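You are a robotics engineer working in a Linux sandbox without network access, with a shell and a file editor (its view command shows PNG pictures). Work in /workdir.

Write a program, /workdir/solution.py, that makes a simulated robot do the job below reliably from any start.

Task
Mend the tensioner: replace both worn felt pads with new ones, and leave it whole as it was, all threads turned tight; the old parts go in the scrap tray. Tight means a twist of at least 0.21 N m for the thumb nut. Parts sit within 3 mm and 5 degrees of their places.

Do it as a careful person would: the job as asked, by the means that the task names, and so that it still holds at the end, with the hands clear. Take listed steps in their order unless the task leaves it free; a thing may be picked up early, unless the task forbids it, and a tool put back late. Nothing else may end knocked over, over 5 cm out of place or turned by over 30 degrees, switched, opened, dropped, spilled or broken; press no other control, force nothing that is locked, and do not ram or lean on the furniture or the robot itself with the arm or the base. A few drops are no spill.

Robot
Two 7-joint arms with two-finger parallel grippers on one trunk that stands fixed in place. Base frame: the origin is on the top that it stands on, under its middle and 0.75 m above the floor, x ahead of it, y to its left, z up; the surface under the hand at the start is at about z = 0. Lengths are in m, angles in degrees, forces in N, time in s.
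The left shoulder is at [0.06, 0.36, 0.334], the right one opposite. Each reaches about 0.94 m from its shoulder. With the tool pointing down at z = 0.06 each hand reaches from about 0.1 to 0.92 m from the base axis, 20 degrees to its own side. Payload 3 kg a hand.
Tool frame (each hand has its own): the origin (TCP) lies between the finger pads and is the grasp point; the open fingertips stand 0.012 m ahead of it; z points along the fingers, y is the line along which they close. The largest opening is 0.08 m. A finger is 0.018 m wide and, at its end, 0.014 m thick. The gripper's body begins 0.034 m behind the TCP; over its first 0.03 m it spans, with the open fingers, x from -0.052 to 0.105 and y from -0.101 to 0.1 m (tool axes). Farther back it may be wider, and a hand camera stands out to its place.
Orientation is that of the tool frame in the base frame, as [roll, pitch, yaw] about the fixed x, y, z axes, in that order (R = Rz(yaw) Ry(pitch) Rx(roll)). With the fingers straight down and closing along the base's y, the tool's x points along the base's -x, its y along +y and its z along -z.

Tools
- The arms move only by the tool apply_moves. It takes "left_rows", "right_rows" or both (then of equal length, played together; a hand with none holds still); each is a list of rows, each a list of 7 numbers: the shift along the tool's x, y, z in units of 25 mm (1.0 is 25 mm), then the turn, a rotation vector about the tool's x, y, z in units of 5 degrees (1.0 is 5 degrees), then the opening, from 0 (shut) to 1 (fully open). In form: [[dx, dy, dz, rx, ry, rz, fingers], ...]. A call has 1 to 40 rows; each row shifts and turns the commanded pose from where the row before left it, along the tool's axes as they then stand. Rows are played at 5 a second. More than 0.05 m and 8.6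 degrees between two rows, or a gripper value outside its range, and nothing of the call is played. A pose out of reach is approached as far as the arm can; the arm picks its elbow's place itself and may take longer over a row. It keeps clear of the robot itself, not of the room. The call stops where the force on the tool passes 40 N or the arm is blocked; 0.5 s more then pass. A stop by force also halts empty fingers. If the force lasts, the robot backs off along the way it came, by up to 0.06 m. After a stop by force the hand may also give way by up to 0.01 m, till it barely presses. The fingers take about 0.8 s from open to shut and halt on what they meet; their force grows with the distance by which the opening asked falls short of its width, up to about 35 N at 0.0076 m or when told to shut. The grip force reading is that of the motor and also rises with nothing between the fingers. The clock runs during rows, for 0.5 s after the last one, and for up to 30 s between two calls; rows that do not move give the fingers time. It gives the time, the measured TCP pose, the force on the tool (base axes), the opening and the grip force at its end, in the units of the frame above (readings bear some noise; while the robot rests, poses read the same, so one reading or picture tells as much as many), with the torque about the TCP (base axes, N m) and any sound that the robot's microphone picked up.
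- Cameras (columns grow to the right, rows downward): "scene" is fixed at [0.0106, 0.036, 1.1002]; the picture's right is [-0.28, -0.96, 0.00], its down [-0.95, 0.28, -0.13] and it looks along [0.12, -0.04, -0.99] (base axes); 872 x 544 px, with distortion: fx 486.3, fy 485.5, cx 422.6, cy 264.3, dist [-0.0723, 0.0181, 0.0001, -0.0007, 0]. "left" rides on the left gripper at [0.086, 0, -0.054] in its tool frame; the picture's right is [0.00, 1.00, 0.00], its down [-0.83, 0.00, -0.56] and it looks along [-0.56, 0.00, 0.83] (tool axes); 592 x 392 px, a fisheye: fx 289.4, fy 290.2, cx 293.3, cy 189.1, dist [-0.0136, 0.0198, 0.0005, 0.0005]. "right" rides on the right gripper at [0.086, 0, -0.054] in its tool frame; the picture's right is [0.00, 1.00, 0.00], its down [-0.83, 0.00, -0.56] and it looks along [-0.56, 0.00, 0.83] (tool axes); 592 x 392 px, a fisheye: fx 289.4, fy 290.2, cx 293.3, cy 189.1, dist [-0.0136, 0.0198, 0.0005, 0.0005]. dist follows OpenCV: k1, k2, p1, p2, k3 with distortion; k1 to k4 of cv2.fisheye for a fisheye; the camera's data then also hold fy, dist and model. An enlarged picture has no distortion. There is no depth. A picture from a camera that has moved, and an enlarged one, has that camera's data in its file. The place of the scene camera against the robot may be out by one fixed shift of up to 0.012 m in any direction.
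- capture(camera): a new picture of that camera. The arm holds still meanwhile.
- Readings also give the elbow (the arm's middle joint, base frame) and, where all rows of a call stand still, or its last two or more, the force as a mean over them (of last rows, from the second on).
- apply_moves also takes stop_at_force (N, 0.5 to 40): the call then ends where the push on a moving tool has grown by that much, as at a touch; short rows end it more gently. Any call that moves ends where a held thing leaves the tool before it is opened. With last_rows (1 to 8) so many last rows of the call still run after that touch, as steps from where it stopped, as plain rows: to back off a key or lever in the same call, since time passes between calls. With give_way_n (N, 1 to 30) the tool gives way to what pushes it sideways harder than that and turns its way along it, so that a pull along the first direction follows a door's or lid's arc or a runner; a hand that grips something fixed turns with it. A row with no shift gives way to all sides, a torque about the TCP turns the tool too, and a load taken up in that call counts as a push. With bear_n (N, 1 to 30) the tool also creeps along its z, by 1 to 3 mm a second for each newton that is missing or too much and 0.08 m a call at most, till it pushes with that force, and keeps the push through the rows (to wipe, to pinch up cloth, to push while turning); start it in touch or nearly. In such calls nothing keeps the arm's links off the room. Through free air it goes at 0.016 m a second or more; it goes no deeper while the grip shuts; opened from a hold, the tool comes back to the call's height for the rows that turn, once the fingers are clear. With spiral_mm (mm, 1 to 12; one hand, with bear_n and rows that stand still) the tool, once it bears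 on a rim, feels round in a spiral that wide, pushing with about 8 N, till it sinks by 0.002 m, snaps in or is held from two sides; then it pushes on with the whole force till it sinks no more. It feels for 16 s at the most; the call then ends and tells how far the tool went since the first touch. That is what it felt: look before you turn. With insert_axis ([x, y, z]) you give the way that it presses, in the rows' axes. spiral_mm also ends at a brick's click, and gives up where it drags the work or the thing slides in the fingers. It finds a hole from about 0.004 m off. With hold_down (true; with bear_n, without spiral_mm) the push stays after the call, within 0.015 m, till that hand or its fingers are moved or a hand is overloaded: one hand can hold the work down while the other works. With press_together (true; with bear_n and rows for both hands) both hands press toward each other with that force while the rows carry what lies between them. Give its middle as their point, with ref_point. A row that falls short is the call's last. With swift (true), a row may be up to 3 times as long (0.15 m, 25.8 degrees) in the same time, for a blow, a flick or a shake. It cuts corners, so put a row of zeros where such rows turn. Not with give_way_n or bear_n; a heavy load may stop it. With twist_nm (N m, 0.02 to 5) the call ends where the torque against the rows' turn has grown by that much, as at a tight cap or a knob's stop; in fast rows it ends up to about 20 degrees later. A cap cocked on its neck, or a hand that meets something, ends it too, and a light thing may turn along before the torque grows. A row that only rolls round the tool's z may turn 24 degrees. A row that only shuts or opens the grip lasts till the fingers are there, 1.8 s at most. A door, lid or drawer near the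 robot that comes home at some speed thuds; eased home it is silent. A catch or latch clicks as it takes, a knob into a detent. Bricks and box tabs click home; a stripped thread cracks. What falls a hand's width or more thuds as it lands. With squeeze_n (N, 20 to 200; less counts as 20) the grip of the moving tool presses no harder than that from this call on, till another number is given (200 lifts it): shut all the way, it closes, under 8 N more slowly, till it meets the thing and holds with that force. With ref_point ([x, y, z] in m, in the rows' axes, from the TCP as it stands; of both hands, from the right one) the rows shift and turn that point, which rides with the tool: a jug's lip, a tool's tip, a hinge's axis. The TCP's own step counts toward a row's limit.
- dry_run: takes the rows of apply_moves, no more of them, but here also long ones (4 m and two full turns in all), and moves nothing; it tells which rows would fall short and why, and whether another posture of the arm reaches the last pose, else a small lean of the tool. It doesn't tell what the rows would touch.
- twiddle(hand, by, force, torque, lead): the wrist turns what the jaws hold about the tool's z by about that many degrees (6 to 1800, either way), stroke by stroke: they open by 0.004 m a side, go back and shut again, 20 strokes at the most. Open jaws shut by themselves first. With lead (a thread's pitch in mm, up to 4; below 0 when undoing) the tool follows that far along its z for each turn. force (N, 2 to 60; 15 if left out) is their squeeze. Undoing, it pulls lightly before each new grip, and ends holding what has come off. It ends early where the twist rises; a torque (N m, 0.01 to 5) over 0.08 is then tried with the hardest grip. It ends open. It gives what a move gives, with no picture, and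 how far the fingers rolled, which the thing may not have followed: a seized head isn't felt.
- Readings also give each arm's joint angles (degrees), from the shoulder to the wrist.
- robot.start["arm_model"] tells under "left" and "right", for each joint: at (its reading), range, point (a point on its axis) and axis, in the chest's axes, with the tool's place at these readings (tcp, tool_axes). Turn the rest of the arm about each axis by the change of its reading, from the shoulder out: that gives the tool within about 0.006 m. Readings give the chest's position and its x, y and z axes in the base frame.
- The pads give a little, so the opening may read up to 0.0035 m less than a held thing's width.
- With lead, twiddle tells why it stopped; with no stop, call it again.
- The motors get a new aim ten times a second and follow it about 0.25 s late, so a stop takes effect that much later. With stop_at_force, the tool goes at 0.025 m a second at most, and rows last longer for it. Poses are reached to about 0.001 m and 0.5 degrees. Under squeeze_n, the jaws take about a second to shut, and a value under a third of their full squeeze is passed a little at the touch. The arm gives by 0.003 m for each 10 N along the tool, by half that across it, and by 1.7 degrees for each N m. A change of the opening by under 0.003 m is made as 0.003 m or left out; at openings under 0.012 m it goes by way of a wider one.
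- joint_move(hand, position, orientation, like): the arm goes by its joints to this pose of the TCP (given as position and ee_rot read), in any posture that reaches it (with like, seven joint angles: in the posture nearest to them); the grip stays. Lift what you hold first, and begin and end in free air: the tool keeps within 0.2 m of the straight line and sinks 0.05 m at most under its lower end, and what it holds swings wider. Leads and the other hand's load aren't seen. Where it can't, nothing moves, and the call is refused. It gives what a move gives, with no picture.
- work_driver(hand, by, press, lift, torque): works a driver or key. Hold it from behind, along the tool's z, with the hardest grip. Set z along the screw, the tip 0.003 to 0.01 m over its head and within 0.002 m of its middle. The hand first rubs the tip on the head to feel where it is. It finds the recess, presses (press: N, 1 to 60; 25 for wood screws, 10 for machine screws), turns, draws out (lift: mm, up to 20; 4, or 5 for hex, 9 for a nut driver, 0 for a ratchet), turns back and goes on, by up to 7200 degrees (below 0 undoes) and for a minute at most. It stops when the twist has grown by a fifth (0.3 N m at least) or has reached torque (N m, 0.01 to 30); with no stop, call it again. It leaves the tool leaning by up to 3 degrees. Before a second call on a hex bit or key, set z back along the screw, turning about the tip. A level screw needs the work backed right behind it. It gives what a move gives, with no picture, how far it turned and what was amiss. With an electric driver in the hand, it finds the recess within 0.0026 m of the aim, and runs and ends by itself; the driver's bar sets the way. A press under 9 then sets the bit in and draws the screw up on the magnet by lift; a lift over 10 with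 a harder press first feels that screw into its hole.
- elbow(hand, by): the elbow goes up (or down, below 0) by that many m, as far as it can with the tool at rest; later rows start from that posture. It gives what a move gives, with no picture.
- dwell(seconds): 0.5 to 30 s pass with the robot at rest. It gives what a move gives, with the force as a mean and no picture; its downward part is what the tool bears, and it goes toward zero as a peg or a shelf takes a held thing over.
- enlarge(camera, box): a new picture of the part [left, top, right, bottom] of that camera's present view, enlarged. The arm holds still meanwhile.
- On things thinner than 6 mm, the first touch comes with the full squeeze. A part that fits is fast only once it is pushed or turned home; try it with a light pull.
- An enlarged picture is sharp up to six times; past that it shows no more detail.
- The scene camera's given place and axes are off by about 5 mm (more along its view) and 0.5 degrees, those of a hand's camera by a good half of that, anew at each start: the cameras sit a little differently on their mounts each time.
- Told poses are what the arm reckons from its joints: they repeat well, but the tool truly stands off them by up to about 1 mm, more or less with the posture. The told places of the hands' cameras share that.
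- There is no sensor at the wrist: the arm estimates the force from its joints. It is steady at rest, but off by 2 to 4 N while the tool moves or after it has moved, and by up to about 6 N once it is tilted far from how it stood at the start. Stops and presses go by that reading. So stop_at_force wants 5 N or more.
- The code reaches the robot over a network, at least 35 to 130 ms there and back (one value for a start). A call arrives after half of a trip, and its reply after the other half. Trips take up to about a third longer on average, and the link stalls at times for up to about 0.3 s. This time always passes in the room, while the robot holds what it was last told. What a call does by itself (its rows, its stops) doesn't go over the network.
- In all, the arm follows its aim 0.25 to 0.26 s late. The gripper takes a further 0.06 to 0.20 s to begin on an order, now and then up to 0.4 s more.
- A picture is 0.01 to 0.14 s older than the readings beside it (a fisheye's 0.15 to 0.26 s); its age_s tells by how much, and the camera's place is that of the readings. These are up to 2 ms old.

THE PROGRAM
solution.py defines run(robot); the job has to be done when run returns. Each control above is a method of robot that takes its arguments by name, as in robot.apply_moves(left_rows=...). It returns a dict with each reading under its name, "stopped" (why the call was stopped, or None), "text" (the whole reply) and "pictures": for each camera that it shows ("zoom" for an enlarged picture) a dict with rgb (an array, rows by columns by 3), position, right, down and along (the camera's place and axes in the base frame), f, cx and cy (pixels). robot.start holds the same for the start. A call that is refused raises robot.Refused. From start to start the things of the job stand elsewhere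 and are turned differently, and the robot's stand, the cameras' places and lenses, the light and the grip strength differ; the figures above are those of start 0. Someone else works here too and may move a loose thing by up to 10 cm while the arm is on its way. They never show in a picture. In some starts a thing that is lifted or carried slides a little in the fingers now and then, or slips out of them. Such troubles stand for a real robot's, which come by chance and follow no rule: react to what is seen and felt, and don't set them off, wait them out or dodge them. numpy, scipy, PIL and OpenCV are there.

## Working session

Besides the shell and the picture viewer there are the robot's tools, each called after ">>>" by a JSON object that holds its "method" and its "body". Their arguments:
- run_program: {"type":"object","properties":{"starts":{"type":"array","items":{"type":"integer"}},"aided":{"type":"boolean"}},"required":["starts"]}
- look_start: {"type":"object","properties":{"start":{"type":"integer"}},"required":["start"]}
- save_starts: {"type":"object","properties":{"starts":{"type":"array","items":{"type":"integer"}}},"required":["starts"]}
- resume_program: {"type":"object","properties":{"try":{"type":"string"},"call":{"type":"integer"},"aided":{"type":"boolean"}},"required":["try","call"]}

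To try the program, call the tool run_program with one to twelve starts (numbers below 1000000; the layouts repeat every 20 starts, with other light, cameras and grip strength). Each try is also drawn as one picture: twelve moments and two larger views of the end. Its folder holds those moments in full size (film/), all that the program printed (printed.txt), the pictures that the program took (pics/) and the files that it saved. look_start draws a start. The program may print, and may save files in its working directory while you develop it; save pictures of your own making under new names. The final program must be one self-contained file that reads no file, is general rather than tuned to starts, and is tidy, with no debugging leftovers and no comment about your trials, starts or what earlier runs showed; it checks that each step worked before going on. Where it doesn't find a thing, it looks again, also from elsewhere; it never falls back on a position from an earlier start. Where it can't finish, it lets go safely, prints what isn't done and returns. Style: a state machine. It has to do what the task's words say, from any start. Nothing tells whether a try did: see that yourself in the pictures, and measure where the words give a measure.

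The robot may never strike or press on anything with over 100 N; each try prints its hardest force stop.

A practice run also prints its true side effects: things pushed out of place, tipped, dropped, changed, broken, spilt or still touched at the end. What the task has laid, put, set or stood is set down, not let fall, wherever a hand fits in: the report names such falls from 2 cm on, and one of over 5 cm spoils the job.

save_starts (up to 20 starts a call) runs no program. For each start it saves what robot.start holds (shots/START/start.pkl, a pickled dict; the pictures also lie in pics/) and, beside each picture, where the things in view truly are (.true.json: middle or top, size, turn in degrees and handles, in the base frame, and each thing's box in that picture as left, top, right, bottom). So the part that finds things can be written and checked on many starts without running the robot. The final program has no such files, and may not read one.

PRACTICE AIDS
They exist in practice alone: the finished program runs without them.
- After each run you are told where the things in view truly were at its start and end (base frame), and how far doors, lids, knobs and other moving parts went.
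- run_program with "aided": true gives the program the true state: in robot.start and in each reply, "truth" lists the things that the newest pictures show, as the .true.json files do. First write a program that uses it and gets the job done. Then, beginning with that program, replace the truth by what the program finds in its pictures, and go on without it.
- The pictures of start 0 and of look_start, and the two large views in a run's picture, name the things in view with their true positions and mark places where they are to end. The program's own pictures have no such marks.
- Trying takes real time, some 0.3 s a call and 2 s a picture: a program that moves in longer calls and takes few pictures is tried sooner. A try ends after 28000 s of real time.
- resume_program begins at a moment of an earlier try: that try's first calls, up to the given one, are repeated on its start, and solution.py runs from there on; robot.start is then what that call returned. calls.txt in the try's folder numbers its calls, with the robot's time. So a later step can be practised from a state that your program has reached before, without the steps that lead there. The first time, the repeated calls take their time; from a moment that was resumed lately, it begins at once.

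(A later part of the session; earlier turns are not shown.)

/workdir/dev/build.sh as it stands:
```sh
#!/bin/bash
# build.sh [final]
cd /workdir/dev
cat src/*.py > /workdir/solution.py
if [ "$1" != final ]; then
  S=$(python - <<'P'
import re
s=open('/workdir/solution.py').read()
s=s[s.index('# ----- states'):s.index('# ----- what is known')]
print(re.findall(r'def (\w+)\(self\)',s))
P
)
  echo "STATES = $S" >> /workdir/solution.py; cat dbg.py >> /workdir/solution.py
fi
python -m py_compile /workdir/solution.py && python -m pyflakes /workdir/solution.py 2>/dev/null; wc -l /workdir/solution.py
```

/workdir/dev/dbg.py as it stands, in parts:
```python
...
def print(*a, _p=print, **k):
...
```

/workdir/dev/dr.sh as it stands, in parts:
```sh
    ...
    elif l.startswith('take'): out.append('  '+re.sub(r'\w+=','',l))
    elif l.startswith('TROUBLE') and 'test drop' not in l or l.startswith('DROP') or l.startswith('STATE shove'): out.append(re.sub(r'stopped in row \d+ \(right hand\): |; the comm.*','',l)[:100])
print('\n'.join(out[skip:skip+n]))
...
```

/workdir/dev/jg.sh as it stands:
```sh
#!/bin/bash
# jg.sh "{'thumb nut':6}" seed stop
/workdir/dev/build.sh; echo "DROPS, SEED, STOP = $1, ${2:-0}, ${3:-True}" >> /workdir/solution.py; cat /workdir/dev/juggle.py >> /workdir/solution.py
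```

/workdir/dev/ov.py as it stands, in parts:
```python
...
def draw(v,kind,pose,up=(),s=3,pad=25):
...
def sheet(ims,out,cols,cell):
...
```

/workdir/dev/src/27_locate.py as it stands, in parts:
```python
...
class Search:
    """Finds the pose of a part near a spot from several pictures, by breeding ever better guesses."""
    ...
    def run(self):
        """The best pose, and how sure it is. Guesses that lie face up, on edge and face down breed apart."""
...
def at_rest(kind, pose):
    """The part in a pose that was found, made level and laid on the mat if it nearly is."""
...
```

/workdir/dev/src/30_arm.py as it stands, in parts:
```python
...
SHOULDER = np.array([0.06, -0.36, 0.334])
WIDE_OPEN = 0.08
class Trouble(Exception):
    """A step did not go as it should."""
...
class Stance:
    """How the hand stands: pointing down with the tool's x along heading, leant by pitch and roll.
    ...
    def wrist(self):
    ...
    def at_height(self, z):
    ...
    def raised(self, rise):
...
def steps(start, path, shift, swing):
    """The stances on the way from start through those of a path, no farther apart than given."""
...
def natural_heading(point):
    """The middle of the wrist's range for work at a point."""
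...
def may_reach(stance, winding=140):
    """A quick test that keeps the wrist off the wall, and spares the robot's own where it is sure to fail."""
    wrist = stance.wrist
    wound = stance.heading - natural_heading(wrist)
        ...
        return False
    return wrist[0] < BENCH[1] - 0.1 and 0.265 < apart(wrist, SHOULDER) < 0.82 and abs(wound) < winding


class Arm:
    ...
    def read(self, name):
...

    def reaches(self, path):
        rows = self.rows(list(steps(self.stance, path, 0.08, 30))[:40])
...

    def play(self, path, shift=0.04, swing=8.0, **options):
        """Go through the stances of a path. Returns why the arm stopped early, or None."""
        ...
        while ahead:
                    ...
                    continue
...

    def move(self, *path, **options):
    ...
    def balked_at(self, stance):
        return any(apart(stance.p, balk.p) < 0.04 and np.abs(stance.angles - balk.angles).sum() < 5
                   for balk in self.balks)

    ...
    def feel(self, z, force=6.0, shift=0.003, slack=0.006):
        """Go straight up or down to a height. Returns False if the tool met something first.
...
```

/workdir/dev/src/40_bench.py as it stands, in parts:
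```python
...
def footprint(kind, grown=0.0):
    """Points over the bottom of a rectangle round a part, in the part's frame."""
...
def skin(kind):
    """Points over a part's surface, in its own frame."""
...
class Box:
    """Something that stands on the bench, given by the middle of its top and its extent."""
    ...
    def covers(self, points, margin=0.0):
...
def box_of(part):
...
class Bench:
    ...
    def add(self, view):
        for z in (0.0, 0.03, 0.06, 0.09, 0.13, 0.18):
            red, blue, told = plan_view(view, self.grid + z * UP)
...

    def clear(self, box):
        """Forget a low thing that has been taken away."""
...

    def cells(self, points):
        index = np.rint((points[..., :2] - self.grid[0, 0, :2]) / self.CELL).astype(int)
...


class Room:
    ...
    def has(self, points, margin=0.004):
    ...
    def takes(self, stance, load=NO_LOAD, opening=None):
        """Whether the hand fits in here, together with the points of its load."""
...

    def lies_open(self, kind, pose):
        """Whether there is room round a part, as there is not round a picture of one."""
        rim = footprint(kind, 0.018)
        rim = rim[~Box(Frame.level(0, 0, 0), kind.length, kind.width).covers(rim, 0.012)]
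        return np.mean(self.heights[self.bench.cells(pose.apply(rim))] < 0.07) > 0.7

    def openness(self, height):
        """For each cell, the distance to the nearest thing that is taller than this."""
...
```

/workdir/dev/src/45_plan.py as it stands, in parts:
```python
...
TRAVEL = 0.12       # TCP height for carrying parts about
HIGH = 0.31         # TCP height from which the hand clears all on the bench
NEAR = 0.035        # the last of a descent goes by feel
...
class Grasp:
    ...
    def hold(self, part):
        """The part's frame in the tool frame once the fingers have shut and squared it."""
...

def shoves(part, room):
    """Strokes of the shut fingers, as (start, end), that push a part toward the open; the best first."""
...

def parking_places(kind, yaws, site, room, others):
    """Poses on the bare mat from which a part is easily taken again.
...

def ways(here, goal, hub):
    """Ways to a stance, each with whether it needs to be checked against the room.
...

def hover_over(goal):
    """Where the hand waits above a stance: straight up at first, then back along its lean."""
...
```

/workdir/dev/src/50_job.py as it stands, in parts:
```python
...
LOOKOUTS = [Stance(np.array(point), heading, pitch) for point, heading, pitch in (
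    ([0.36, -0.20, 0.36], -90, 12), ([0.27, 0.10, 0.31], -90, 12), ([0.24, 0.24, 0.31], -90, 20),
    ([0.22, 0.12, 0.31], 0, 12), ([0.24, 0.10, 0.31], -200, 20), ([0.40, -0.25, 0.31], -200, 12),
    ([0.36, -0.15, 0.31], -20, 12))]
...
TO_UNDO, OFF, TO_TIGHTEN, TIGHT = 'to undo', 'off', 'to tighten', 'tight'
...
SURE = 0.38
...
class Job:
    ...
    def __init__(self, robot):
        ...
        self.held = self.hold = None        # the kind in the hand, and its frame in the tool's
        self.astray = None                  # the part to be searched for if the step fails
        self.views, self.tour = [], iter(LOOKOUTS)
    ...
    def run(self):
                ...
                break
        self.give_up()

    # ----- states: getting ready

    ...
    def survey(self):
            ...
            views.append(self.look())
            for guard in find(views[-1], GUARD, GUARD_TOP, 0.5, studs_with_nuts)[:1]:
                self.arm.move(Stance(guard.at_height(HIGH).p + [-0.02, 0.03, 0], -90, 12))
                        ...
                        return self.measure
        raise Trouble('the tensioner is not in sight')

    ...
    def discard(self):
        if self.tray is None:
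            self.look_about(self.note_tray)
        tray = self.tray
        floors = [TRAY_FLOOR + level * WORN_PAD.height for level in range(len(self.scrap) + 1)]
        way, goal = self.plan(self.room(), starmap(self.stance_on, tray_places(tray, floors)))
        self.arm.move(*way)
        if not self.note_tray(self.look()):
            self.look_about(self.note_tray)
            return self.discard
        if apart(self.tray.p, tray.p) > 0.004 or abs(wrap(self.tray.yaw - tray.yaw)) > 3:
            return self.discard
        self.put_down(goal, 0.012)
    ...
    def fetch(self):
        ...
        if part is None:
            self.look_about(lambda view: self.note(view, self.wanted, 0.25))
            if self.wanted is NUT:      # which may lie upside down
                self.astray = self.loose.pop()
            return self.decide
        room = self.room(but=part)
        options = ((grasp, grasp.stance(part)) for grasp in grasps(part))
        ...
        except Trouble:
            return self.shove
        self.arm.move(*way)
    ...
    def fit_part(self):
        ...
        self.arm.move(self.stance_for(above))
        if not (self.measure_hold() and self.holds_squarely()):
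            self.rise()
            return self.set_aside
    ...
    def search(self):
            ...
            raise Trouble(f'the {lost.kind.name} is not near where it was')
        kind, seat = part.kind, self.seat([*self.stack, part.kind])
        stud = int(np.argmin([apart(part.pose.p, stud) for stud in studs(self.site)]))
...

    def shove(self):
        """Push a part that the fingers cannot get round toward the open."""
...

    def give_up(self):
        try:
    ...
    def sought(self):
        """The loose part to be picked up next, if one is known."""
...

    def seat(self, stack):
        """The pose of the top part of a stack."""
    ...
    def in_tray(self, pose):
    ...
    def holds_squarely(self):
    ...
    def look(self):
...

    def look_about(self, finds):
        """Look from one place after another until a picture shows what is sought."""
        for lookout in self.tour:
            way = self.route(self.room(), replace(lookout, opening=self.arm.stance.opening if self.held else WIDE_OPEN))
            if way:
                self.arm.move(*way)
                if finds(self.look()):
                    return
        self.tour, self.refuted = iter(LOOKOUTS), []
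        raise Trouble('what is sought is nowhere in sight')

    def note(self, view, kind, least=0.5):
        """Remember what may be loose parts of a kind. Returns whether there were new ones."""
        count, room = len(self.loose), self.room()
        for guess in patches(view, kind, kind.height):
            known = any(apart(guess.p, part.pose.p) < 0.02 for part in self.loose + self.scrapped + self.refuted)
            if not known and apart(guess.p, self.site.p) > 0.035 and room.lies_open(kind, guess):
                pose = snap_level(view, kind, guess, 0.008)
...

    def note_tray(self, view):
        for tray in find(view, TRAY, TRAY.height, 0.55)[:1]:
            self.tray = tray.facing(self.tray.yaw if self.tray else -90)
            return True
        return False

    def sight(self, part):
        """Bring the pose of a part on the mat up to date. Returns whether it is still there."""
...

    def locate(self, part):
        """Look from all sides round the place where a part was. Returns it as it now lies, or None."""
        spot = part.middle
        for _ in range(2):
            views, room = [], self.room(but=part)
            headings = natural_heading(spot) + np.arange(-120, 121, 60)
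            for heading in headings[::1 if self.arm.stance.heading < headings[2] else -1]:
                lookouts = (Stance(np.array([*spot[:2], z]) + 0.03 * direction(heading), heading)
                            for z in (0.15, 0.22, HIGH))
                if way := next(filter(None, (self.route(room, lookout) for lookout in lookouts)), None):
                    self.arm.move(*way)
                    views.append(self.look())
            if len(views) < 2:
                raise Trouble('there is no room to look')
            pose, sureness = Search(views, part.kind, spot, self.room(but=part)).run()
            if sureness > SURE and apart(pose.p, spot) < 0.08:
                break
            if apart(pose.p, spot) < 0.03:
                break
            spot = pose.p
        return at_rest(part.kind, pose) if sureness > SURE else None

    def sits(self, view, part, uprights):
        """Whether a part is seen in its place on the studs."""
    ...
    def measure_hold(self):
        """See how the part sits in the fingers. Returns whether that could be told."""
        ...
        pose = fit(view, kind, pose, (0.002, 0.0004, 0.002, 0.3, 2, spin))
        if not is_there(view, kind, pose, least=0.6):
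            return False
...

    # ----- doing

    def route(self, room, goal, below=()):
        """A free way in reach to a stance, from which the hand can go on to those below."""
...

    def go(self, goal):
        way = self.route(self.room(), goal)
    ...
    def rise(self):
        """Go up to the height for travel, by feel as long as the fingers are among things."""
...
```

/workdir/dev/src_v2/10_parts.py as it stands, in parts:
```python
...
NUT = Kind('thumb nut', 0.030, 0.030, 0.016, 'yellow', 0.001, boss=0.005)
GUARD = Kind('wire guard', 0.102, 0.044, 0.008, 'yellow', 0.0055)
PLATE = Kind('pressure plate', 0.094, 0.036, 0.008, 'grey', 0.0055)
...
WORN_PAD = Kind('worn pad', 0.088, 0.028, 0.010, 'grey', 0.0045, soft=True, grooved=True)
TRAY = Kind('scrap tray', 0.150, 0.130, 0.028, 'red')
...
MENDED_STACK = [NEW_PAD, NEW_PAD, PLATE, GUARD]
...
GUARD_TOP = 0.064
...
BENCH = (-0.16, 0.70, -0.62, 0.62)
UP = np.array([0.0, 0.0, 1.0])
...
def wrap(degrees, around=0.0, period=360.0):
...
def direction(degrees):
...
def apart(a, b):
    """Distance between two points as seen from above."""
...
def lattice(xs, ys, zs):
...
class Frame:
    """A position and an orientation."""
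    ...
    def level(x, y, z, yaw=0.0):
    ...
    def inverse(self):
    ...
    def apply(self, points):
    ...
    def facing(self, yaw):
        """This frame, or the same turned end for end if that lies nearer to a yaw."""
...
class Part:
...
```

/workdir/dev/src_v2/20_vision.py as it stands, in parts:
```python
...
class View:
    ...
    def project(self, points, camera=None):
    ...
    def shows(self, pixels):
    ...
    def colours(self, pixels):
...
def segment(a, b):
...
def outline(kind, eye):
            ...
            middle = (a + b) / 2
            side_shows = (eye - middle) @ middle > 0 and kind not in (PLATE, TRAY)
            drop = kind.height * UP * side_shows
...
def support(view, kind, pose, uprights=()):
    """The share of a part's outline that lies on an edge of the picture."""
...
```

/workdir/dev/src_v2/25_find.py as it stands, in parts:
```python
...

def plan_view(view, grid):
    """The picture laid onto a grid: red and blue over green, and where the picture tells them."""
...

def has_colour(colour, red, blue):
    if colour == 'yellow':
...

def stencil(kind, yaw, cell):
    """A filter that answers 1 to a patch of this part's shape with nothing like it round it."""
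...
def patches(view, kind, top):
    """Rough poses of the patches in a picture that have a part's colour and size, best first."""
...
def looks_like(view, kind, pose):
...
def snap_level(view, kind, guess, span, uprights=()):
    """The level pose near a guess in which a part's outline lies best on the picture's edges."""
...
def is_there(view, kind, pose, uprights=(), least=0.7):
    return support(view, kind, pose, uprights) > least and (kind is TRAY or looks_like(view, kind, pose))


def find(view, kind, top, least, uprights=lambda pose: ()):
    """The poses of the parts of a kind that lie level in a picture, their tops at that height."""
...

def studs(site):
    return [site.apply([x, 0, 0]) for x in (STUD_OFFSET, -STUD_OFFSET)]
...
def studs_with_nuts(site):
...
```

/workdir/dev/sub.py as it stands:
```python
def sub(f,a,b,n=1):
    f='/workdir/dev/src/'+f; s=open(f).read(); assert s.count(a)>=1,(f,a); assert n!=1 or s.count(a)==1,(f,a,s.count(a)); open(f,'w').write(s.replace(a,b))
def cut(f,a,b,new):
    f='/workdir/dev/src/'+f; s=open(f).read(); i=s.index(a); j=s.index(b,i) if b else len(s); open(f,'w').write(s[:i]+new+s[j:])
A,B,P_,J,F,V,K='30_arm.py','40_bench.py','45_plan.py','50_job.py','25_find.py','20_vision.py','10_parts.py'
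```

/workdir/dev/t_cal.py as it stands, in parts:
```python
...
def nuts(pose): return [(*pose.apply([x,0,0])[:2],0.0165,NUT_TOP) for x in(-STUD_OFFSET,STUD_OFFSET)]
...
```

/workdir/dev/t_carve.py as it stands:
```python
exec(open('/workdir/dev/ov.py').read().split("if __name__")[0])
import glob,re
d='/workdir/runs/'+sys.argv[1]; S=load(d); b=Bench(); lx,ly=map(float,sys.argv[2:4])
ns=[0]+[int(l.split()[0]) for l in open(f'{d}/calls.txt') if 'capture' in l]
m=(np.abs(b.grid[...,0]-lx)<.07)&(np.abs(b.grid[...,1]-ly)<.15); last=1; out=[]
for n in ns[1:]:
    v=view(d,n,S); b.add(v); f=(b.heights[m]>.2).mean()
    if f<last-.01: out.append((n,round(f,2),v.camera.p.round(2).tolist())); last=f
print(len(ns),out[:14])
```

```bash
cd /workdir/dev/src; python - <<'P'
exec(open('../sub.py').read())
L='27_locate.py'
# --- plan views and the mat mask
cut(F,"def plan_view(","def has_colour",'''def plan_pixels(view, grid):
    """The pixels of a grid's points, and which of them the picture shows well."""
    pixels, ray = view.project(grid), view.camera.p - grid
    return pixels, view.shows(pixels) & (ray[..., 2] > 0.3 * np.linalg.norm(ray, axis=-1))


def tints(colours):
    """Red and blue, each over green."""
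    return (colours[..., 0] + 4) / (colours[..., 1] + 4), (colours[..., 2] + 4) / (colours[..., 1] + 4)


def plan_view(view, grid):
    """The picture laid onto a grid: its tints, and where it tells them."""
    pixels, told = plan_pixels(view, grid)
    return *tints(view.colours(pixels)), told


''')
sub(F,"def stencil(",'''def bare_mat(view):
    """The pixels that show the mat; small patches of its colour are something else."""
    alike = cv2.erode(np.uint8(has_colour('mat', *tints(view.rgb))), np.ones((3, 3)))
    _, labels, sizes, _ = cv2.connectedComponentsWithStats(alike, connectivity=4)
    return cv2.dilate(np.uint8((labels > 0) & (sizes[labels, cv2.CC_STAT_AREA] > 6000)), np.ones((3, 3)))


def stencil(''')
cut(B,"        for z in (0.0, 0.03, 0.06","    def clear(",'''        bare = bare_mat(view)
        for z in (0.0, 0.03, 0.06, 0.09, 0.13, 0.18):
            pixels, told = plan_pixels(view, self.grid + z * UP)
            free = cv2.erode(told * cv2.remap(bare, np.float32(pixels), None, cv2.INTER_NEAREST), np.ones((3, 3)))
            self.heights[(free > 0) & (self.heights > z)] = z

''')
cut(B,"    def lies_open(self","    def openness(","")
sub(B,"    def cells(self, points):",'''    def lies_open(self, kind, pose):
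        """Whether there is room round a part, as there is not round a picture of one."""
        rim = footprint(kind, 0.018)
        rim = rim[~Box(Frame.level(0, 0, 0), kind.length, kind.width).covers(rim, 0.012)]
        return np.mean(self.heights[self.cells(pose.apply(rim))] < 0.07) > 0.5

    def cells(self, points):''')
sub(J,"        count, room = len(self.loose), self.room()\n","        count = len(self.loose)\n")
sub(J,"and room.lies_open(kind, guess)","and self.bench.lies_open(kind, guess)")
# --- find: best first
cut(F,"def find(view","def studs(",'''def find_guard(view):
    """The pose of the guard on its studs, or None if the picture shows nothing like it."""
    guesses = patches(view, GUARD, GUARD_TOP)
    poses = [snap_level(view, GUARD, guess, 0.012, studs_with_nuts(guess)) for guess in guesses]
    return max((pose for pose in poses if is_there(view, GUARD, pose, studs_with_nuts(pose), 0.55)),
               key=lambda pose: support(view, GUARD, pose, studs_with_nuts(pose)), default=None)


def find_tray(view, last):
    """The pose of the tray, which may be where it was last seen and may be partly hidden; or None."""
    guesses = [guess @ Frame.level(0, 0, 0, yaw) for guess in patches(view, TRAY, TRAY.height)[:2] for yaw in (0, 90)]
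    poses = [snap_level(view, TRAY, guess, 0.012) for guess in guesses + [last] if guess]
    pose = max(poses, key=lambda pose: support(view, TRAY, pose), default=None)
    return pose.facing(last.yaw if last else -90) if pose and support(view, TRAY, pose) > 0.5 else None


''')
sub(F,"least and (kind is TRAY or looks_like(view, kind, pose))","least and looks_like(view, kind, pose)")
cut(J,"            for guard in find(views[-1], GUARD, GUARD_TOP, 0.5","        raise Trouble('the tensioner is not",'''            guard = find_guard(views[-1])
            if guard and may_reach(over := Stance(guard.at_height(HIGH).p + [-0.02, 0.03, 0], -90, 12)):
                self.arm.move(over)
                views.append(self.look())
                if (again := find_guard(views[-1])) and apart(guard.p, again.p) < 0.025:
                    self.site, self.views = again.facing(-90), views
                    return self.measure
''')
cut(J,"    def note_tray(","    def sight(",'''    def note_tray(self, view):
        tray = find_tray(view, self.tray)
        self.tray = tray or self.tray
        return tray is not None

''')
# --- wall
sub(A,"    return wrist[0] < BENCH[1] - 0.1 and 0.265 < apart(wrist, SHOULDER) < 0.82 and abs(wound) < winding",
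"    clears_wall = max(stance.p[0], wrist[0]) < BENCH[1] - 0.14\n    return clears_wall and 0.265 < apart(wrist, SHOULDER) < 0.82 and abs(wound) < winding")
# --- holds
sub(J,"        if not is_there(view, kind, pose, least=0.6):","        if support(view, kind, pose) < 0.6:")
sub(J,"        if not (self.measure_hold() and self.holds_squarely()):\n            self.rise()","        if not self.is_held_well():\n            self.rise()")
sub(J,"        if not (self.measure_hold() and self.holds_squarely()):\n","        if not self.is_held_well():\n")
sub(J,"    # ----- doing\n",'''    def is_held_well(self):
        """If the hold cannot be made out, the part is taken anew once; after that feel has to do."""
        self.doubts = not self.measure_hold() and not self.doubts
        return not self.doubts and self.holds_squarely()

    # ----- doing
''')
sub(J,"        self.astray = None                  # the part","        self.doubts = False                 # whether the last hold could not be made out\n        self.astray = None                  # the part")
# --- routes
cut(A,"    def reaches(self","    def play(",'''    def hitch(self, path):
        """What would keep the arm from going through the stances of a path, or None."""
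        rows = self.rows(list(steps(self.stance, path, 0.08, 30))[:40])
        return self.robot.dry_run(**rows).get(f'{self.side} hand would fall short')

''')
cut(P_,"def ways(","def hover_over",'''def low_ways(here, goal, hub):
    """Ways to a stance: straight, round a corner, or by way of the tensioner, which is the hub.

    The hand rather does not turn over the tensioner, where whatever slips out would hit an edge.
    """
    inner, outer = sorted((here.p, goal.p), key=lambda point: apart(point, hub))
    corners = [np.array([a[0], b[1], max(TRAVEL, min(a[2], b[2]))]) for a, b in ((inner, outer), (outer, inner))]
    if apart(inner, hub) < 0.06 < apart(outer, hub):
        yield [replace(here, p=outer), replace(goal, p=outer), goal]
    yield [goal]
    for via in (*corners, hub):
        yield [replace(here, p=via), replace(goal, p=via), goal]
        yield [Stance(via, goal.heading, opening=goal.opening), goal]
        yield [Stance(via, here.heading, opening=goal.opening), goal]


def high_ways(here, goal, hub):
    """Ways up and over everything on the bench."""
    up, over = here.at_height(max(HIGH, here.p[2])), goal.at_height(max(HIGH, goal.p[2]))
    yield [up, over, goal]
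    yield [up, Stance(hub, -90, opening=goal.opening).at_height(HIGH), over, goal]


def lookouts(spot, heading):
    """Stances with a heading from which the hand's camera sees a spot, the best first."""
    for aside, z in ((0, 0.15), (0, 0.22), (0.06, 0.15), (0.06, 0.22), (0.11, 0.22), (0.11, HIGH)):
        for way in range(0, 360, 60 if aside else 360):
            shift = (0.03 + 0.3 * aside) * direction(heading) + aside * direction(way)
            yield Stance(np.array([*spot[:2], z]) + shift, heading)


''')
cut(J,"    def route(self","    def go(self",'''    def fits(self, room, stance, winding=140):
        load = (self.hold.apply(skin(self.held)), self.held.width + 0.01) if self.held else ()
        return may_reach(stance, winding) and room.takes(stance, *load)

    def route(self, room, goal, below=(), kinds=(low_ways, high_ways)):
        """A free way in reach to a stance, from which the hand can go on to those below."""
        here, hub = self.arm.stance, self.site.at_height(TRAVEL).p
        if not all(self.fits(room, stance) for stance in (*below[::-1], goal)):
            return None
        for ways in kinds:
            free = (way for way in ways(here, goal, hub) if all(
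                self.fits(room, stance, 160) if ways is low_ways else may_reach(stance, 160)
                for stance in steps(here, way, 0.02, 10)))
            for way in islice(free, 3):
                hitch = self.arm.hitch([*way, *below])
                if hitch is None:
                    return way
                if 'no clear posture' in hitch:
                    return None
        return None

    def plan(self, room, goals):
        """One of the first of these low stances that can be reached, and the way to its hover.

        What slips out on a high way bounces far, so a low way to a worse stance is preferred.
        """
        goals = (goal for goal in goals if self.fits(room, goal) and not self.arm.balked_at(goal))
        while batch := list(islice(goals, 12)):
            for ways, goal in product((low_ways, high_ways), batch):
                if way := self.route(room, hover_over(goal), (goal.raised(NEAR), goal), [ways]):
                    return way, goal
        raise Trouble('there is no room for the hand')

''')
sub(A,"apart(stance.p, balk.p) < 0.04 and","apart(stance.p, balk.p) < 0.1 and")
# --- locate and comb
cut(J,"    def locate(self","    def sits(",'''    def locate(self, part):
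        """Look from all sides round the place where a part was. Returns it as it now lies, or None."""
        spot = part.middle
        for _ in range(2):
            views, room = [], self.room(but=part)
            headings = natural_heading(spot) + np.arange(-120, 121, 60)
            for heading in headings[::1 if self.arm.stance.heading < headings[2] else -1]:
                if way := next(filter(None, (self.route(room, stance) for stance in lookouts(spot, heading))), None):
                    self.arm.move(*way)
                    views.append(self.look())
            if len(views) < 2:
                return None
            pose, sureness = Search(views, part.kind, spot, self.room(but=part)).run()
            if apart(pose.p, spot) < (0.08 if sureness > SURE else 0.03):
                break
            spot = pose.p
        found = at_rest(part.kind, pose)
        alike = not found.lies_on_mat or any(is_there(view, found.kind, snap_level(view, found.kind, found.pose, 0.003))
                                             for view in views)
        return found if sureness > SURE and alike else None

''')
sub(J,'''            self.look_about(lambda view: self.note(view, self.wanted, 0.25))
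            if self.wanted is NUT:      # which may lie upside down
                self.astray = self.loose.pop()
            return self.decide
''','''            return self.comb
''')
sub(J,"    def shove(self):",'''    def comb(self):
        """Look all over the bench for the part that is wanted: from afar, and then spot by spot."""
        kind = self.wanted
        if self.look_about(lambda view: self.note(view, kind, 0.25)):
            self.astray = self.loose.pop() if kind is NUT else None     # which may lie upside down
            return self.decide
        spots = lattice((0.08, 0.26, 0.44), np.arange(-0.54, 0.55, 0.18), [kind.height])
        for spot in sorted(spots, key=lambda spot: apart(spot, self.site.p)):
            if part := self.locate(Part(kind, Frame.level(*spot))):
                self.enter(part)
                return self.decide
        print(f'The {kind.name} is nowhere on the bench.')
        return self.give_up

    def shove(self):''')
cut(J,"        kind, seat = part.kind, self.seat([*self.stack, part.kind])","    def comb(",'''        self.enter(part)
        return self.decide

''')
sub(J,"    def seat(self, stack):",'''    def enter(self, part):
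        """Enter a part that has been found: on the studs, in the tray, or loose."""
        kind, seat = part.kind, self.seat([*self.stack, part.kind])
        stud = int(np.argmin([apart(part.pose.p, stud) for stud in studs(self.site)]))
        if kind is NUT and part.tilt < 1 and apart(part.pose.p, studs(self.site)[stud]) < 0.004:
            self.nuts[stud], self.half_turns[stud] = TO_TIGHTEN if self.stack == MENDED_STACK else TO_UNDO, 0
        elif kind is not NUT and part.is_level and np.linalg.norm(part.pose.p - seat.p) < 0.004:
            self.stack.append(kind)
        elif kind is WORN_PAD and self.tray and self.in_tray(part.pose):
            self.scrap.append(self.tray.inverse() @ part.pose)
        else:
            self.loose.insert(0, part)

    def seat(self, stack):''')
cut(J,"    def look_about(self","    def note(self",'''    def look_about(self, finds):
        """Look from one place after another until a picture shows what is sought. Returns whether one did."""
        for lookout in self.tour:
            way = self.route(self.room(), replace(lookout, opening=self.arm.stance.opening if self.held else WIDE_OPEN))
            if way:
                self.arm.move(*way)
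                if finds(self.look()):
                    return True
        self.tour, self.refuted = iter(LOOKOUTS), []
        return False

''')
sub(J,'''        if self.tray is None:
            self.look_about(self.note_tray)
        tray = self.tray
''','''        if self.tray is None and not self.look_about(self.note_tray):
            raise Trouble('the scrap tray is nowhere in sight')
        tray = self.tray
''')
sub(J,'''        if not self.note_tray(self.look()):
            self.look_about(self.note_tray)
            return self.discard
''','''        if not self.note_tray(self.look()):
            if not self.look_about(self.note_tray):
                raise Trouble('the scrap tray is nowhere in sight')
            return self.discard
''')
# --- drag
cut(P_,"def shoves(","def parking_places",'''def drags(part, room):
    """Strokes of the shut fingers on a part's top, as (start, end), that slide it into the open; the best first."""
    body = part.pose.apply(skin(part.kind))
    openness = np.minimum(0.04, room.openness(0.005)) + np.minimum(0.15, room.openness(0.1))
    shifts = [far * direction(way) for far in (0.06, 0.03) for way in range(0, 360, 20) if all(
        room.has(body + near * direction(way) + 0.003 * UP, -0.002) for near in np.arange(far, 0.015, -0.015))]
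    shifts.sort(key=lambda shift: -openness[room.bench.cells(body + shift)].mean())
    alongs, heading = (0,) if part.kind is NUT else (0, 0.025, -0.025), natural_heading(part.middle)
    for shift, pitch, along, swing in product(shifts[:4], (0, -15, 15, -25, 30), alongs, range(-135, 136, 15)):
        point = part.middle + along * direction(part.bearing)
        top = max(z for x, y, z in body if apart((x, y), point) < 0.02)
        start = Stance(np.array([*point[:2], top + 0.016]), heading + swing, pitch, 0.0, 0.0)
        yield start, replace(start, p=start.p + shift)


''')
cut(J,"    def shove(self):","    def give_up(",'''    def drag(self):
        """Put the fingertips on a part that they cannot get round, and slide it into the open."""
        noted = self.sought
        self.loose.remove(noted)
        part = self.locate(noted)
        if part is None:
            self.refuted.append(noted)
            return self.decide
        if apart(part.middle, noted.middle) > 0.01:
            self.enter(part)
            return self.decide
        self.astray, room = part, self.room(but=part)
        strokes = {start: end for start, end in drags(part, room) if self.fits(room, end)}
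        way, start = self.plan(room, strokes)
        self.arm.move(*way, start.raised(NEAR))
        if not self.arm.feel(start.p[2] - 0.012):
            shift = (strokes[start].p - start.p)
            self.arm.play([self.arm.stance, replace(self.arm.stance, p=self.arm.stance.p + shift)], 0.005, bear_n=8)
            self.bench.clear(box_of(part))
        self.rise()
        return self.search

''')
sub(J,"return self.shove","return self.drag")
sub(J,'''        self.give_up()

    # ----- states: getting''','''        self.give_up()

    # ----- states: getting''')
P
cd ..; ./build.sh; sed -i 's/STATE shove/STATE drag/' dr.sh; cat > t_tray.py <<'P'
exec(open('/workdir/dev/ov.py').read().split("if __name__")[0])
for r in sys.argv[1:]:
    d='/workdir/runs/'+r; S=load(d); out=[]; done=set(); last=None
    for s in S['seen']:
        if s['kind']=='scrap tray' and s['n'] not in done and s['truth'] and len(done)<9:
            done.add(s['n']); t=[t for t in s['truth'] if t['name']=='scrap tray' and 'centre' in t]
            if not t: continue
            v=view(d,s['n'],S); p=find_tray(v,last); last=p or last
            out.append('%d:'%s['n']+('-' if p is None else '%.1f/%.0f/%.2f'%(apart(p.p,t[0]['centre'])*1000,wrap(p.yaw-t[0]['yaw'],0,180),support(v,TRAY,p))))
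    print(r[-3:],' '.join(out))
P
python t_tray.py $(cd ../runs; ls -d 026_*); python t_carve.py 026_start407 .499 .137
```

```text
1936 /workdir/solution.py
400 190:0.5/0/0.81 196:0.3/0/0.91 212:1.5/0/0.73 216:1.1/-0/0.86 220:1.6/0/0.75 236:1.6/0/0.73 240:1.1/1/0.85 244:1.6/0/0.71
401 169:0.2/-0/0.83 175:0.1/-0/0.94 190:0.6/-0/0.77 196:0.6/-0/0.89
402 166:0.4/-0/0.82 172:0.4/0/0.91 188:0.9/-0/0.67 194:0.8/0/0.76
403 171:0.5/0/0.82 177:0.5/0/0.94 193:0.1/0/0.77 199:0.1/0/0.89
404 223:0.4/0/0.83 229:0.3/0/0.94 247:0.2/0/0.62 253:0.2/0/0.74
405 170:1.0/-0/0.76 176:0.6/-0/0.91 192:0.4/-0/0.79 198:0.5/-0/0.90
406 165:0.1/-0/0.82 171:0.1/-0/0.94 186:0.1/-0/0.84 192:0.2/-0/0.94
407 186:1.1/-0/0.72 192:11.8/-90/0.52 212:- 216:0.4/-0/0.90 220:0.4/-0/0.69
123 [(1902, np.float64(0.88), [0.47, -0.21, 0.28]), (1906, np.float64(0.81), [0.58, -0.18, 0.28]), (1910, np.float64(0.68), [0.6, -0.07, 0.37]), (1918, np.float64(0.67), [0.5, -0.05, 0.37]), (1922, np.float64(0.65), [0.41, -0.11, 0.37]), (1986, np.float64(0.64), [0.52, 0.08, 0.37]), (2158, np.float64(0.61), [0.52, 0.13, 0.28]), (2162, np.float64(0.56), [0.5, 0.25, 0.21]), (2198, np.float64(0.44), [0.52, 0.16, 0.21]), (2202, np.float64(0.32), [0.5, 0.27, 0.21]), (3167, np.float64(0.27), [0.54, 0.08, 0.28])]
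```

```bash
cd /workdir/dev; python - <<'P'
exec(open('/workdir/dev/ov.py').read().split("if __name__")[0])
ims=[]
for r,n,T in (('407',192,(.257,-.21)),('407',212,(.257,-.21)),('404',247,(.257,-.16))):
    d='/workdir/runs/026_start'+r; S=load(d); v=view(d,n,S); p=Frame.level(*T,.028,-90); ims.append((draw(v,TRAY,p),'%.2f'%support(v,TRAY,p))); print(v.camera.p.round(3))
sheet(ims,'/tmp/a.png',3,440)
P
```

```text
[ 0.353 -0.188  0.178]
[ 0.374 -0.238  0.164]
[ 0.28  -0.265  0.157]
```

View /tmp/a.png

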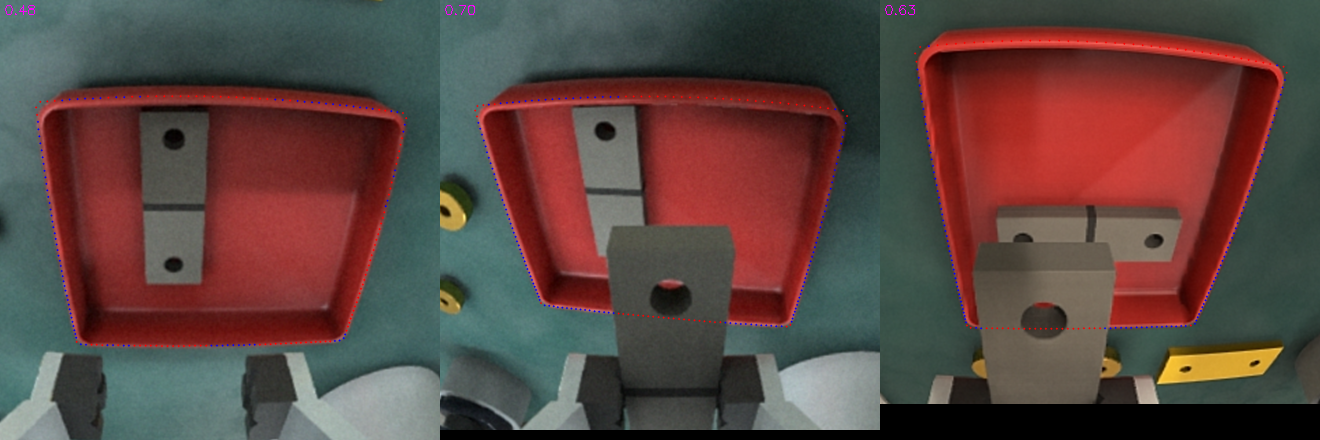

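```bash
cd /workdir/dev; python - <<'P'
exec(open('/workdir/dev/ov.py').read().split("if __name__")[0])
def outline(kind, eye):
    half = np.array([kind.length / 2, kind.width / 2, 0.0])
    corners = [half * signs for signs in ([1, 1, 0], [-1, 1, 0], [-1, -1, 0], [1, -1, 0])]; edges=[]
    for a, b in zip(corners, corners[1:] + corners[:1]):
        middle = (a + b) / 2; n=middle/np.linalg.norm(middle); drop=DZ*UP+INSET*n
        shows=(eye-middle)@(n*DZ-UP*INSET)>0
        edges.append(segment(a-drop*shows,b-drop*shows))
    return np.vstack([e[0] for e in edges]), np.vstack([e[1] for e in edges])
cases=[]
for r,n,T in (('407',192,(.257,-.21)),('407',212,(.257,-.21)),('404',247,(.257,-.16)),('402',188,(.307,-.21)),('402',194,(.307,-.21)),('400',212,(.307,-.21)),('407',216,(.257,-.21)),('407',6,(.257,-.21))):
    d='/workdir/runs/026_start'+r; S=load(d); cases.append((view(d,n,S),Frame.level(*T,.028,-90)))
for DZ,INSET in ((0,0),(.028,0),(.028,.001),(.028,.002),(.028,.003),(.028,.004),(.028,.006),(.025,0)):
    print(DZ,INSET,[round(support(v,TRAY,snap_level(v,TRAY,p,.006)),2) for v,p in cases])
P
```

```text
0 0 [0.47, 0.69, 0.62, 0.67, 0.75, 0.73, 0.9, 0.98]
0.028 0 [0.76, 0.84, 0.84, 0.68, 0.76, 0.8, 0.94, 0.97]
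0.028 0.001 [0.66, 0.85, 0.83, 0.69, 0.8, 0.76, 0.95, 0.98]
0.028 0.002 [0.5, 0.78, 0.82, 0.75, 0.88, 0.72, 0.95, 0.99]
0.028 0.003 [0.49, 0.71, 0.75, 0.73, 0.87, 0.73, 0.9, 0.98]
0.028 0.004 [0.74, 0.71, 0.74, 0.67, 0.75, 0.73, 0.9, 0.98]
0.028 0.006 [0.47, 0.66, 0.62, 0.67, 0.75, 0.73, 0.9, 0.98]
0.025 0 [0.75, 0.84, 0.83, 0.68, 0.76, 0.78, 0.94, 0.98]
```

```bash
cd /workdir/dev/src; python - <<'P'
exec(open('../sub.py').read())
sub(V,"and kind not in (PLATE, TRAY)","and kind is not PLATE")
P
cd ..; python t_tray.py 026_start407 026_start404; ./jg.sh "{'wire guard':2,'pressure plate':2,'worn pad':2,'new pad':2,'thumb nut':1}" 1 False
```

```text
407 186:0.8/0/0.85 192:1.1/0/0.76 212:1.5/0/0.84 216:1.5/-0/0.94 220:1.3/0/0.84
404 223:0.9/0/0.85 229:0.8/0/0.96 247:0.8/0/0.84 253:0.8/0/0.94
1936 /workdir/solution.py
```

>>> {"method": "run_program", "body": {"starts": [420,421,427,424], "aided": true}}

```text
start 420: the program ran to its end; ended at 726 s after 341 calls; force stops 0; side effects: none; picture: runs/027_start420/film.png
truly, at the start (base frame, m): felt pad middle [0.059, 0.227, 0.005], turned -160.0 degrees; felt pad middle [0.285, 0.264, 0.005], turned -146.0 degrees; wire guard middle [0.287, 0.08, 0.06], turned -90.0 degrees; thumb nut middle [0.287, 0.112, 0.072], turned -90.0 degrees; thumb nut middle [0.287, 0.048, 0.072], turned -90.0 degrees; worn felt pad middle [0.287, 0.08, 0.033], turned -90.0 degrees; worn felt pad middle [0.287, 0.08, 0.043], turned -90.0 degrees; scrap tray top [0.307, -0.21, 0.004], turned -90.0 degrees; leaflet middle [0.542, 0.116, 0.133], turned -90.0 degrees; stock carton middle [0.647, -0.44, 0.05], turned -87.0 degrees
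truly, at the end (base frame, m): felt pad middle [0.059, 0.227, 0.005], turned -160.0 degrees; felt pad middle [0.285, 0.264, 0.005], turned -146.0 degrees; wire guard middle [0.287, 0.08, 0.06], turned -90.0 degrees; thumb nut middle [0.287, 0.112, 0.072], turned -90.0 degrees; thumb nut middle [0.157, 0.123, 0.008], turned 20.0 degrees; worn felt pad middle [0.287, 0.08, 0.033], turned -90.0 degrees; worn felt pad middle [0.287, 0.08, 0.043], turned -90.0 degrees; scrap tray top [0.307, -0.21, 0.004], turned -90.0 degrees; leaflet middle [0.542, 0.116, 0.133], turned -90.0 degrees
Not finished. On the studs: worn pad, worn pad, pressure plate, wire guard; thumb nuts: off and to undo; worn pads in the tray: 0 of 2.

start 421: the program ran to its end; ended at 8175 s after 6052 calls; force stops 82, the hardest at 65 N; side effects: none; picture: runs/027_start421/film.png
truly, at the start (base frame, m): felt pad middle [0.374, 0.242, 0.005], turned 108.0 degrees; felt pad middle [0.207, 0.12, 0.005], turned -106.0 degrees; pressure plate middle [0.287, -0.02, 0.052], turned -90.0 degrees; wire guard middle [0.287, -0.02, 0.06], turned -90.0 degrees; thumb nut middle [0.287, 0.012, 0.072], turned -90.0 degrees; thumb nut middle [0.287, -0.052, 0.072], turned -90.0 degrees; worn felt pad middle [0.287, -0.02, 0.033], turned -90.0 degrees; worn felt pad middle [0.287, -0.02, 0.043], turned -90.0 degrees; scrap tray top [0.307, -0.31, 0.004], turned -90.0 degrees; leaflet middle [0.566, 0.032, 0.133], turned -87.0 degrees; stock carton middle [0.647, -0.54, 0.05], turned -87.0 degrees; scrap tray middle [0.307, -0.31, 0.014], turned -90.0 degrees
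truly, at the end (base frame, m): felt pad middle [0.287, -0.02, 0.043], turned 90.0 degrees; felt pad middle [0.287, -0.02, 0.033], turned -90.0 degrees; pressure plate middle [0.286, -0.02, 0.052], turned -90.0 degrees; wire guard middle [0.366, 0.152, 0.004], turned -89.0 degrees; thumb nut middle [0.344, -0.167, 0.008], turned 165.0 degrees; thumb nut middle [0.182, -0.048, 0.008], turned 40.0 degrees; worn felt pad middle [0.3, -0.331, 0.009], turned 180.0 degrees; worn felt pad middle [0.306, -0.288, 0.009], turned 180.0 degrees; leaflet middle [0.566, 0.032, 0.133], turned -87.0 degrees
Not finished. On the studs: new pad, new pad, pressure plate; thumb nuts: off and off; worn pads in the tray: 2 of 2.

start 427: the program did not end by itself; ended at 4890 s after 3860 calls; force stops 68, the hardest at 48 N; side effects: wt worn0 was dropped, not set down; picture: runs/027_start427/film.png
truly, at the start (base frame, m): felt pad middle [0.122, 0.163, 0.005], turned 136.0 degrees; felt pad middle [0.304, 0.252, 0.005], turned -143.0 degrees; pressure plate middle [0.237, 0.08, 0.052], turned -90.0 degrees; wire guard middle [0.237, 0.08, 0.06], turned -90.0 degrees; thumb nut middle [0.237, 0.112, 0.072], turned -90.0 degrees; thumb nut middle [0.237, 0.048, 0.072], turned -90.0 degrees; worn felt pad middle [0.237, 0.08, 0.033], turned -90.0 degrees; worn felt pad middle [0.237, 0.08, 0.043], turned -90.0 degrees; scrap tray top [0.257, -0.21, 0.004], turned -90.0 degrees; leaflet middle [0.499, 0.137, 0.133], turned -91.0 degrees; stock carton middle [0.597, -0.44, 0.05], turned -87.0 degrees; scrap tray middle [0.257, -0.21, 0.014], turned -90.0 degrees
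truly, at the end (base frame, m): felt pad middle [0.113, 0.161, 0.005], turned 125.0 degrees; felt pad middle [0.304, 0.252, 0.005], turned -143.0 degrees; pressure plate middle [0.17, 0.108, 0.004], turned -84.0 degrees; wire guard middle [0.39, -0.24, 0.004], turned 90.0 degrees; thumb nut middle [0.255, -0.079, 0.008], turned 166.0 degrees; thumb nut middle [0.14, 0.065, 0.008], turned 116.0 degrees; worn felt pad middle [0.199, 0.098, 0.017], turned -105.0 degrees; worn felt pad middle [0.258, -0.188, 0.009], turned 2.0 degrees; scrap tray top [0.257, -0.21, 0.004], turned -90.0 degrees; leaflet middle [0.499, 0.137, 0.133], turned -91.0 degrees; scrap tray middle [0.257, -0.21, 0.014], turned -90.0 degrees

start 424: the program ran to its end; ended at 2270 s after 1680 calls; force stops 1, the hardest at 40 N; side effects: none; picture: runs/027_start424/film.png
truly, at the start (base frame, m): felt pad middle [0.093, 0.159, 0.005], turned -30.0 degrees; felt pad middle [0.304, 0.292, 0.005], turned -30.0 degrees; pressure plate middle [0.237, 0.13, 0.052], turned -90.0 degrees; wire guard middle [0.237, 0.13, 0.06], turned -90.0 degrees; thumb nut middle [0.237, 0.162, 0.072], turned -90.0 degrees; thumb nut middle [0.237, 0.098, 0.072], turned -90.0 degrees; worn felt pad middle [0.237, 0.13, 0.033], turned -90.0 degrees; worn felt pad middle [0.237, 0.13, 0.043], turned -90.0 degrees; scrap tray top [0.257, -0.16, 0.004], turned -90.0 degrees; leaflet middle [0.533, 0.029, 0.133], turned -84.0 degrees
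truly, at the end (base frame, m): felt pad middle [0.237, 0.13, 0.033], turned -90.0 degrees; felt pad middle [0.237, 0.13, 0.043], turned -90.0 degrees; pressure plate middle [0.237, 0.129, 0.052], turned 90.0 degrees; wire guard middle [0.237, 0.131, 0.06], turned 90.0 degrees; thumb nut middle [0.237, 0.098, 0.072], turned -112.0 degrees; thumb nut middle [0.237, 0.162, 0.072], turned -26.0 degrees; worn felt pad middle [0.268, -0.181, 0.009], turned 0.0 degrees; worn felt pad middle [0.259, -0.136, 0.009], turned 0.0 degrees; scrap tray top [0.257, -0.16, 0.004], turned -90.0 degrees; scrap tray middle [0.257, -0.16, 0.014], turned -90.0 degrees; leaflet middle [0.533, 0.029, 0.133], turned -84.0 degrees; stock carton middle [0.597, -0.39, 0.05], turned -87.0 degrees
A thumb nut is tight, at 0.46 N m.
A thumb nut is tight, at 0.45 N m.
The tensioner is mended.
```

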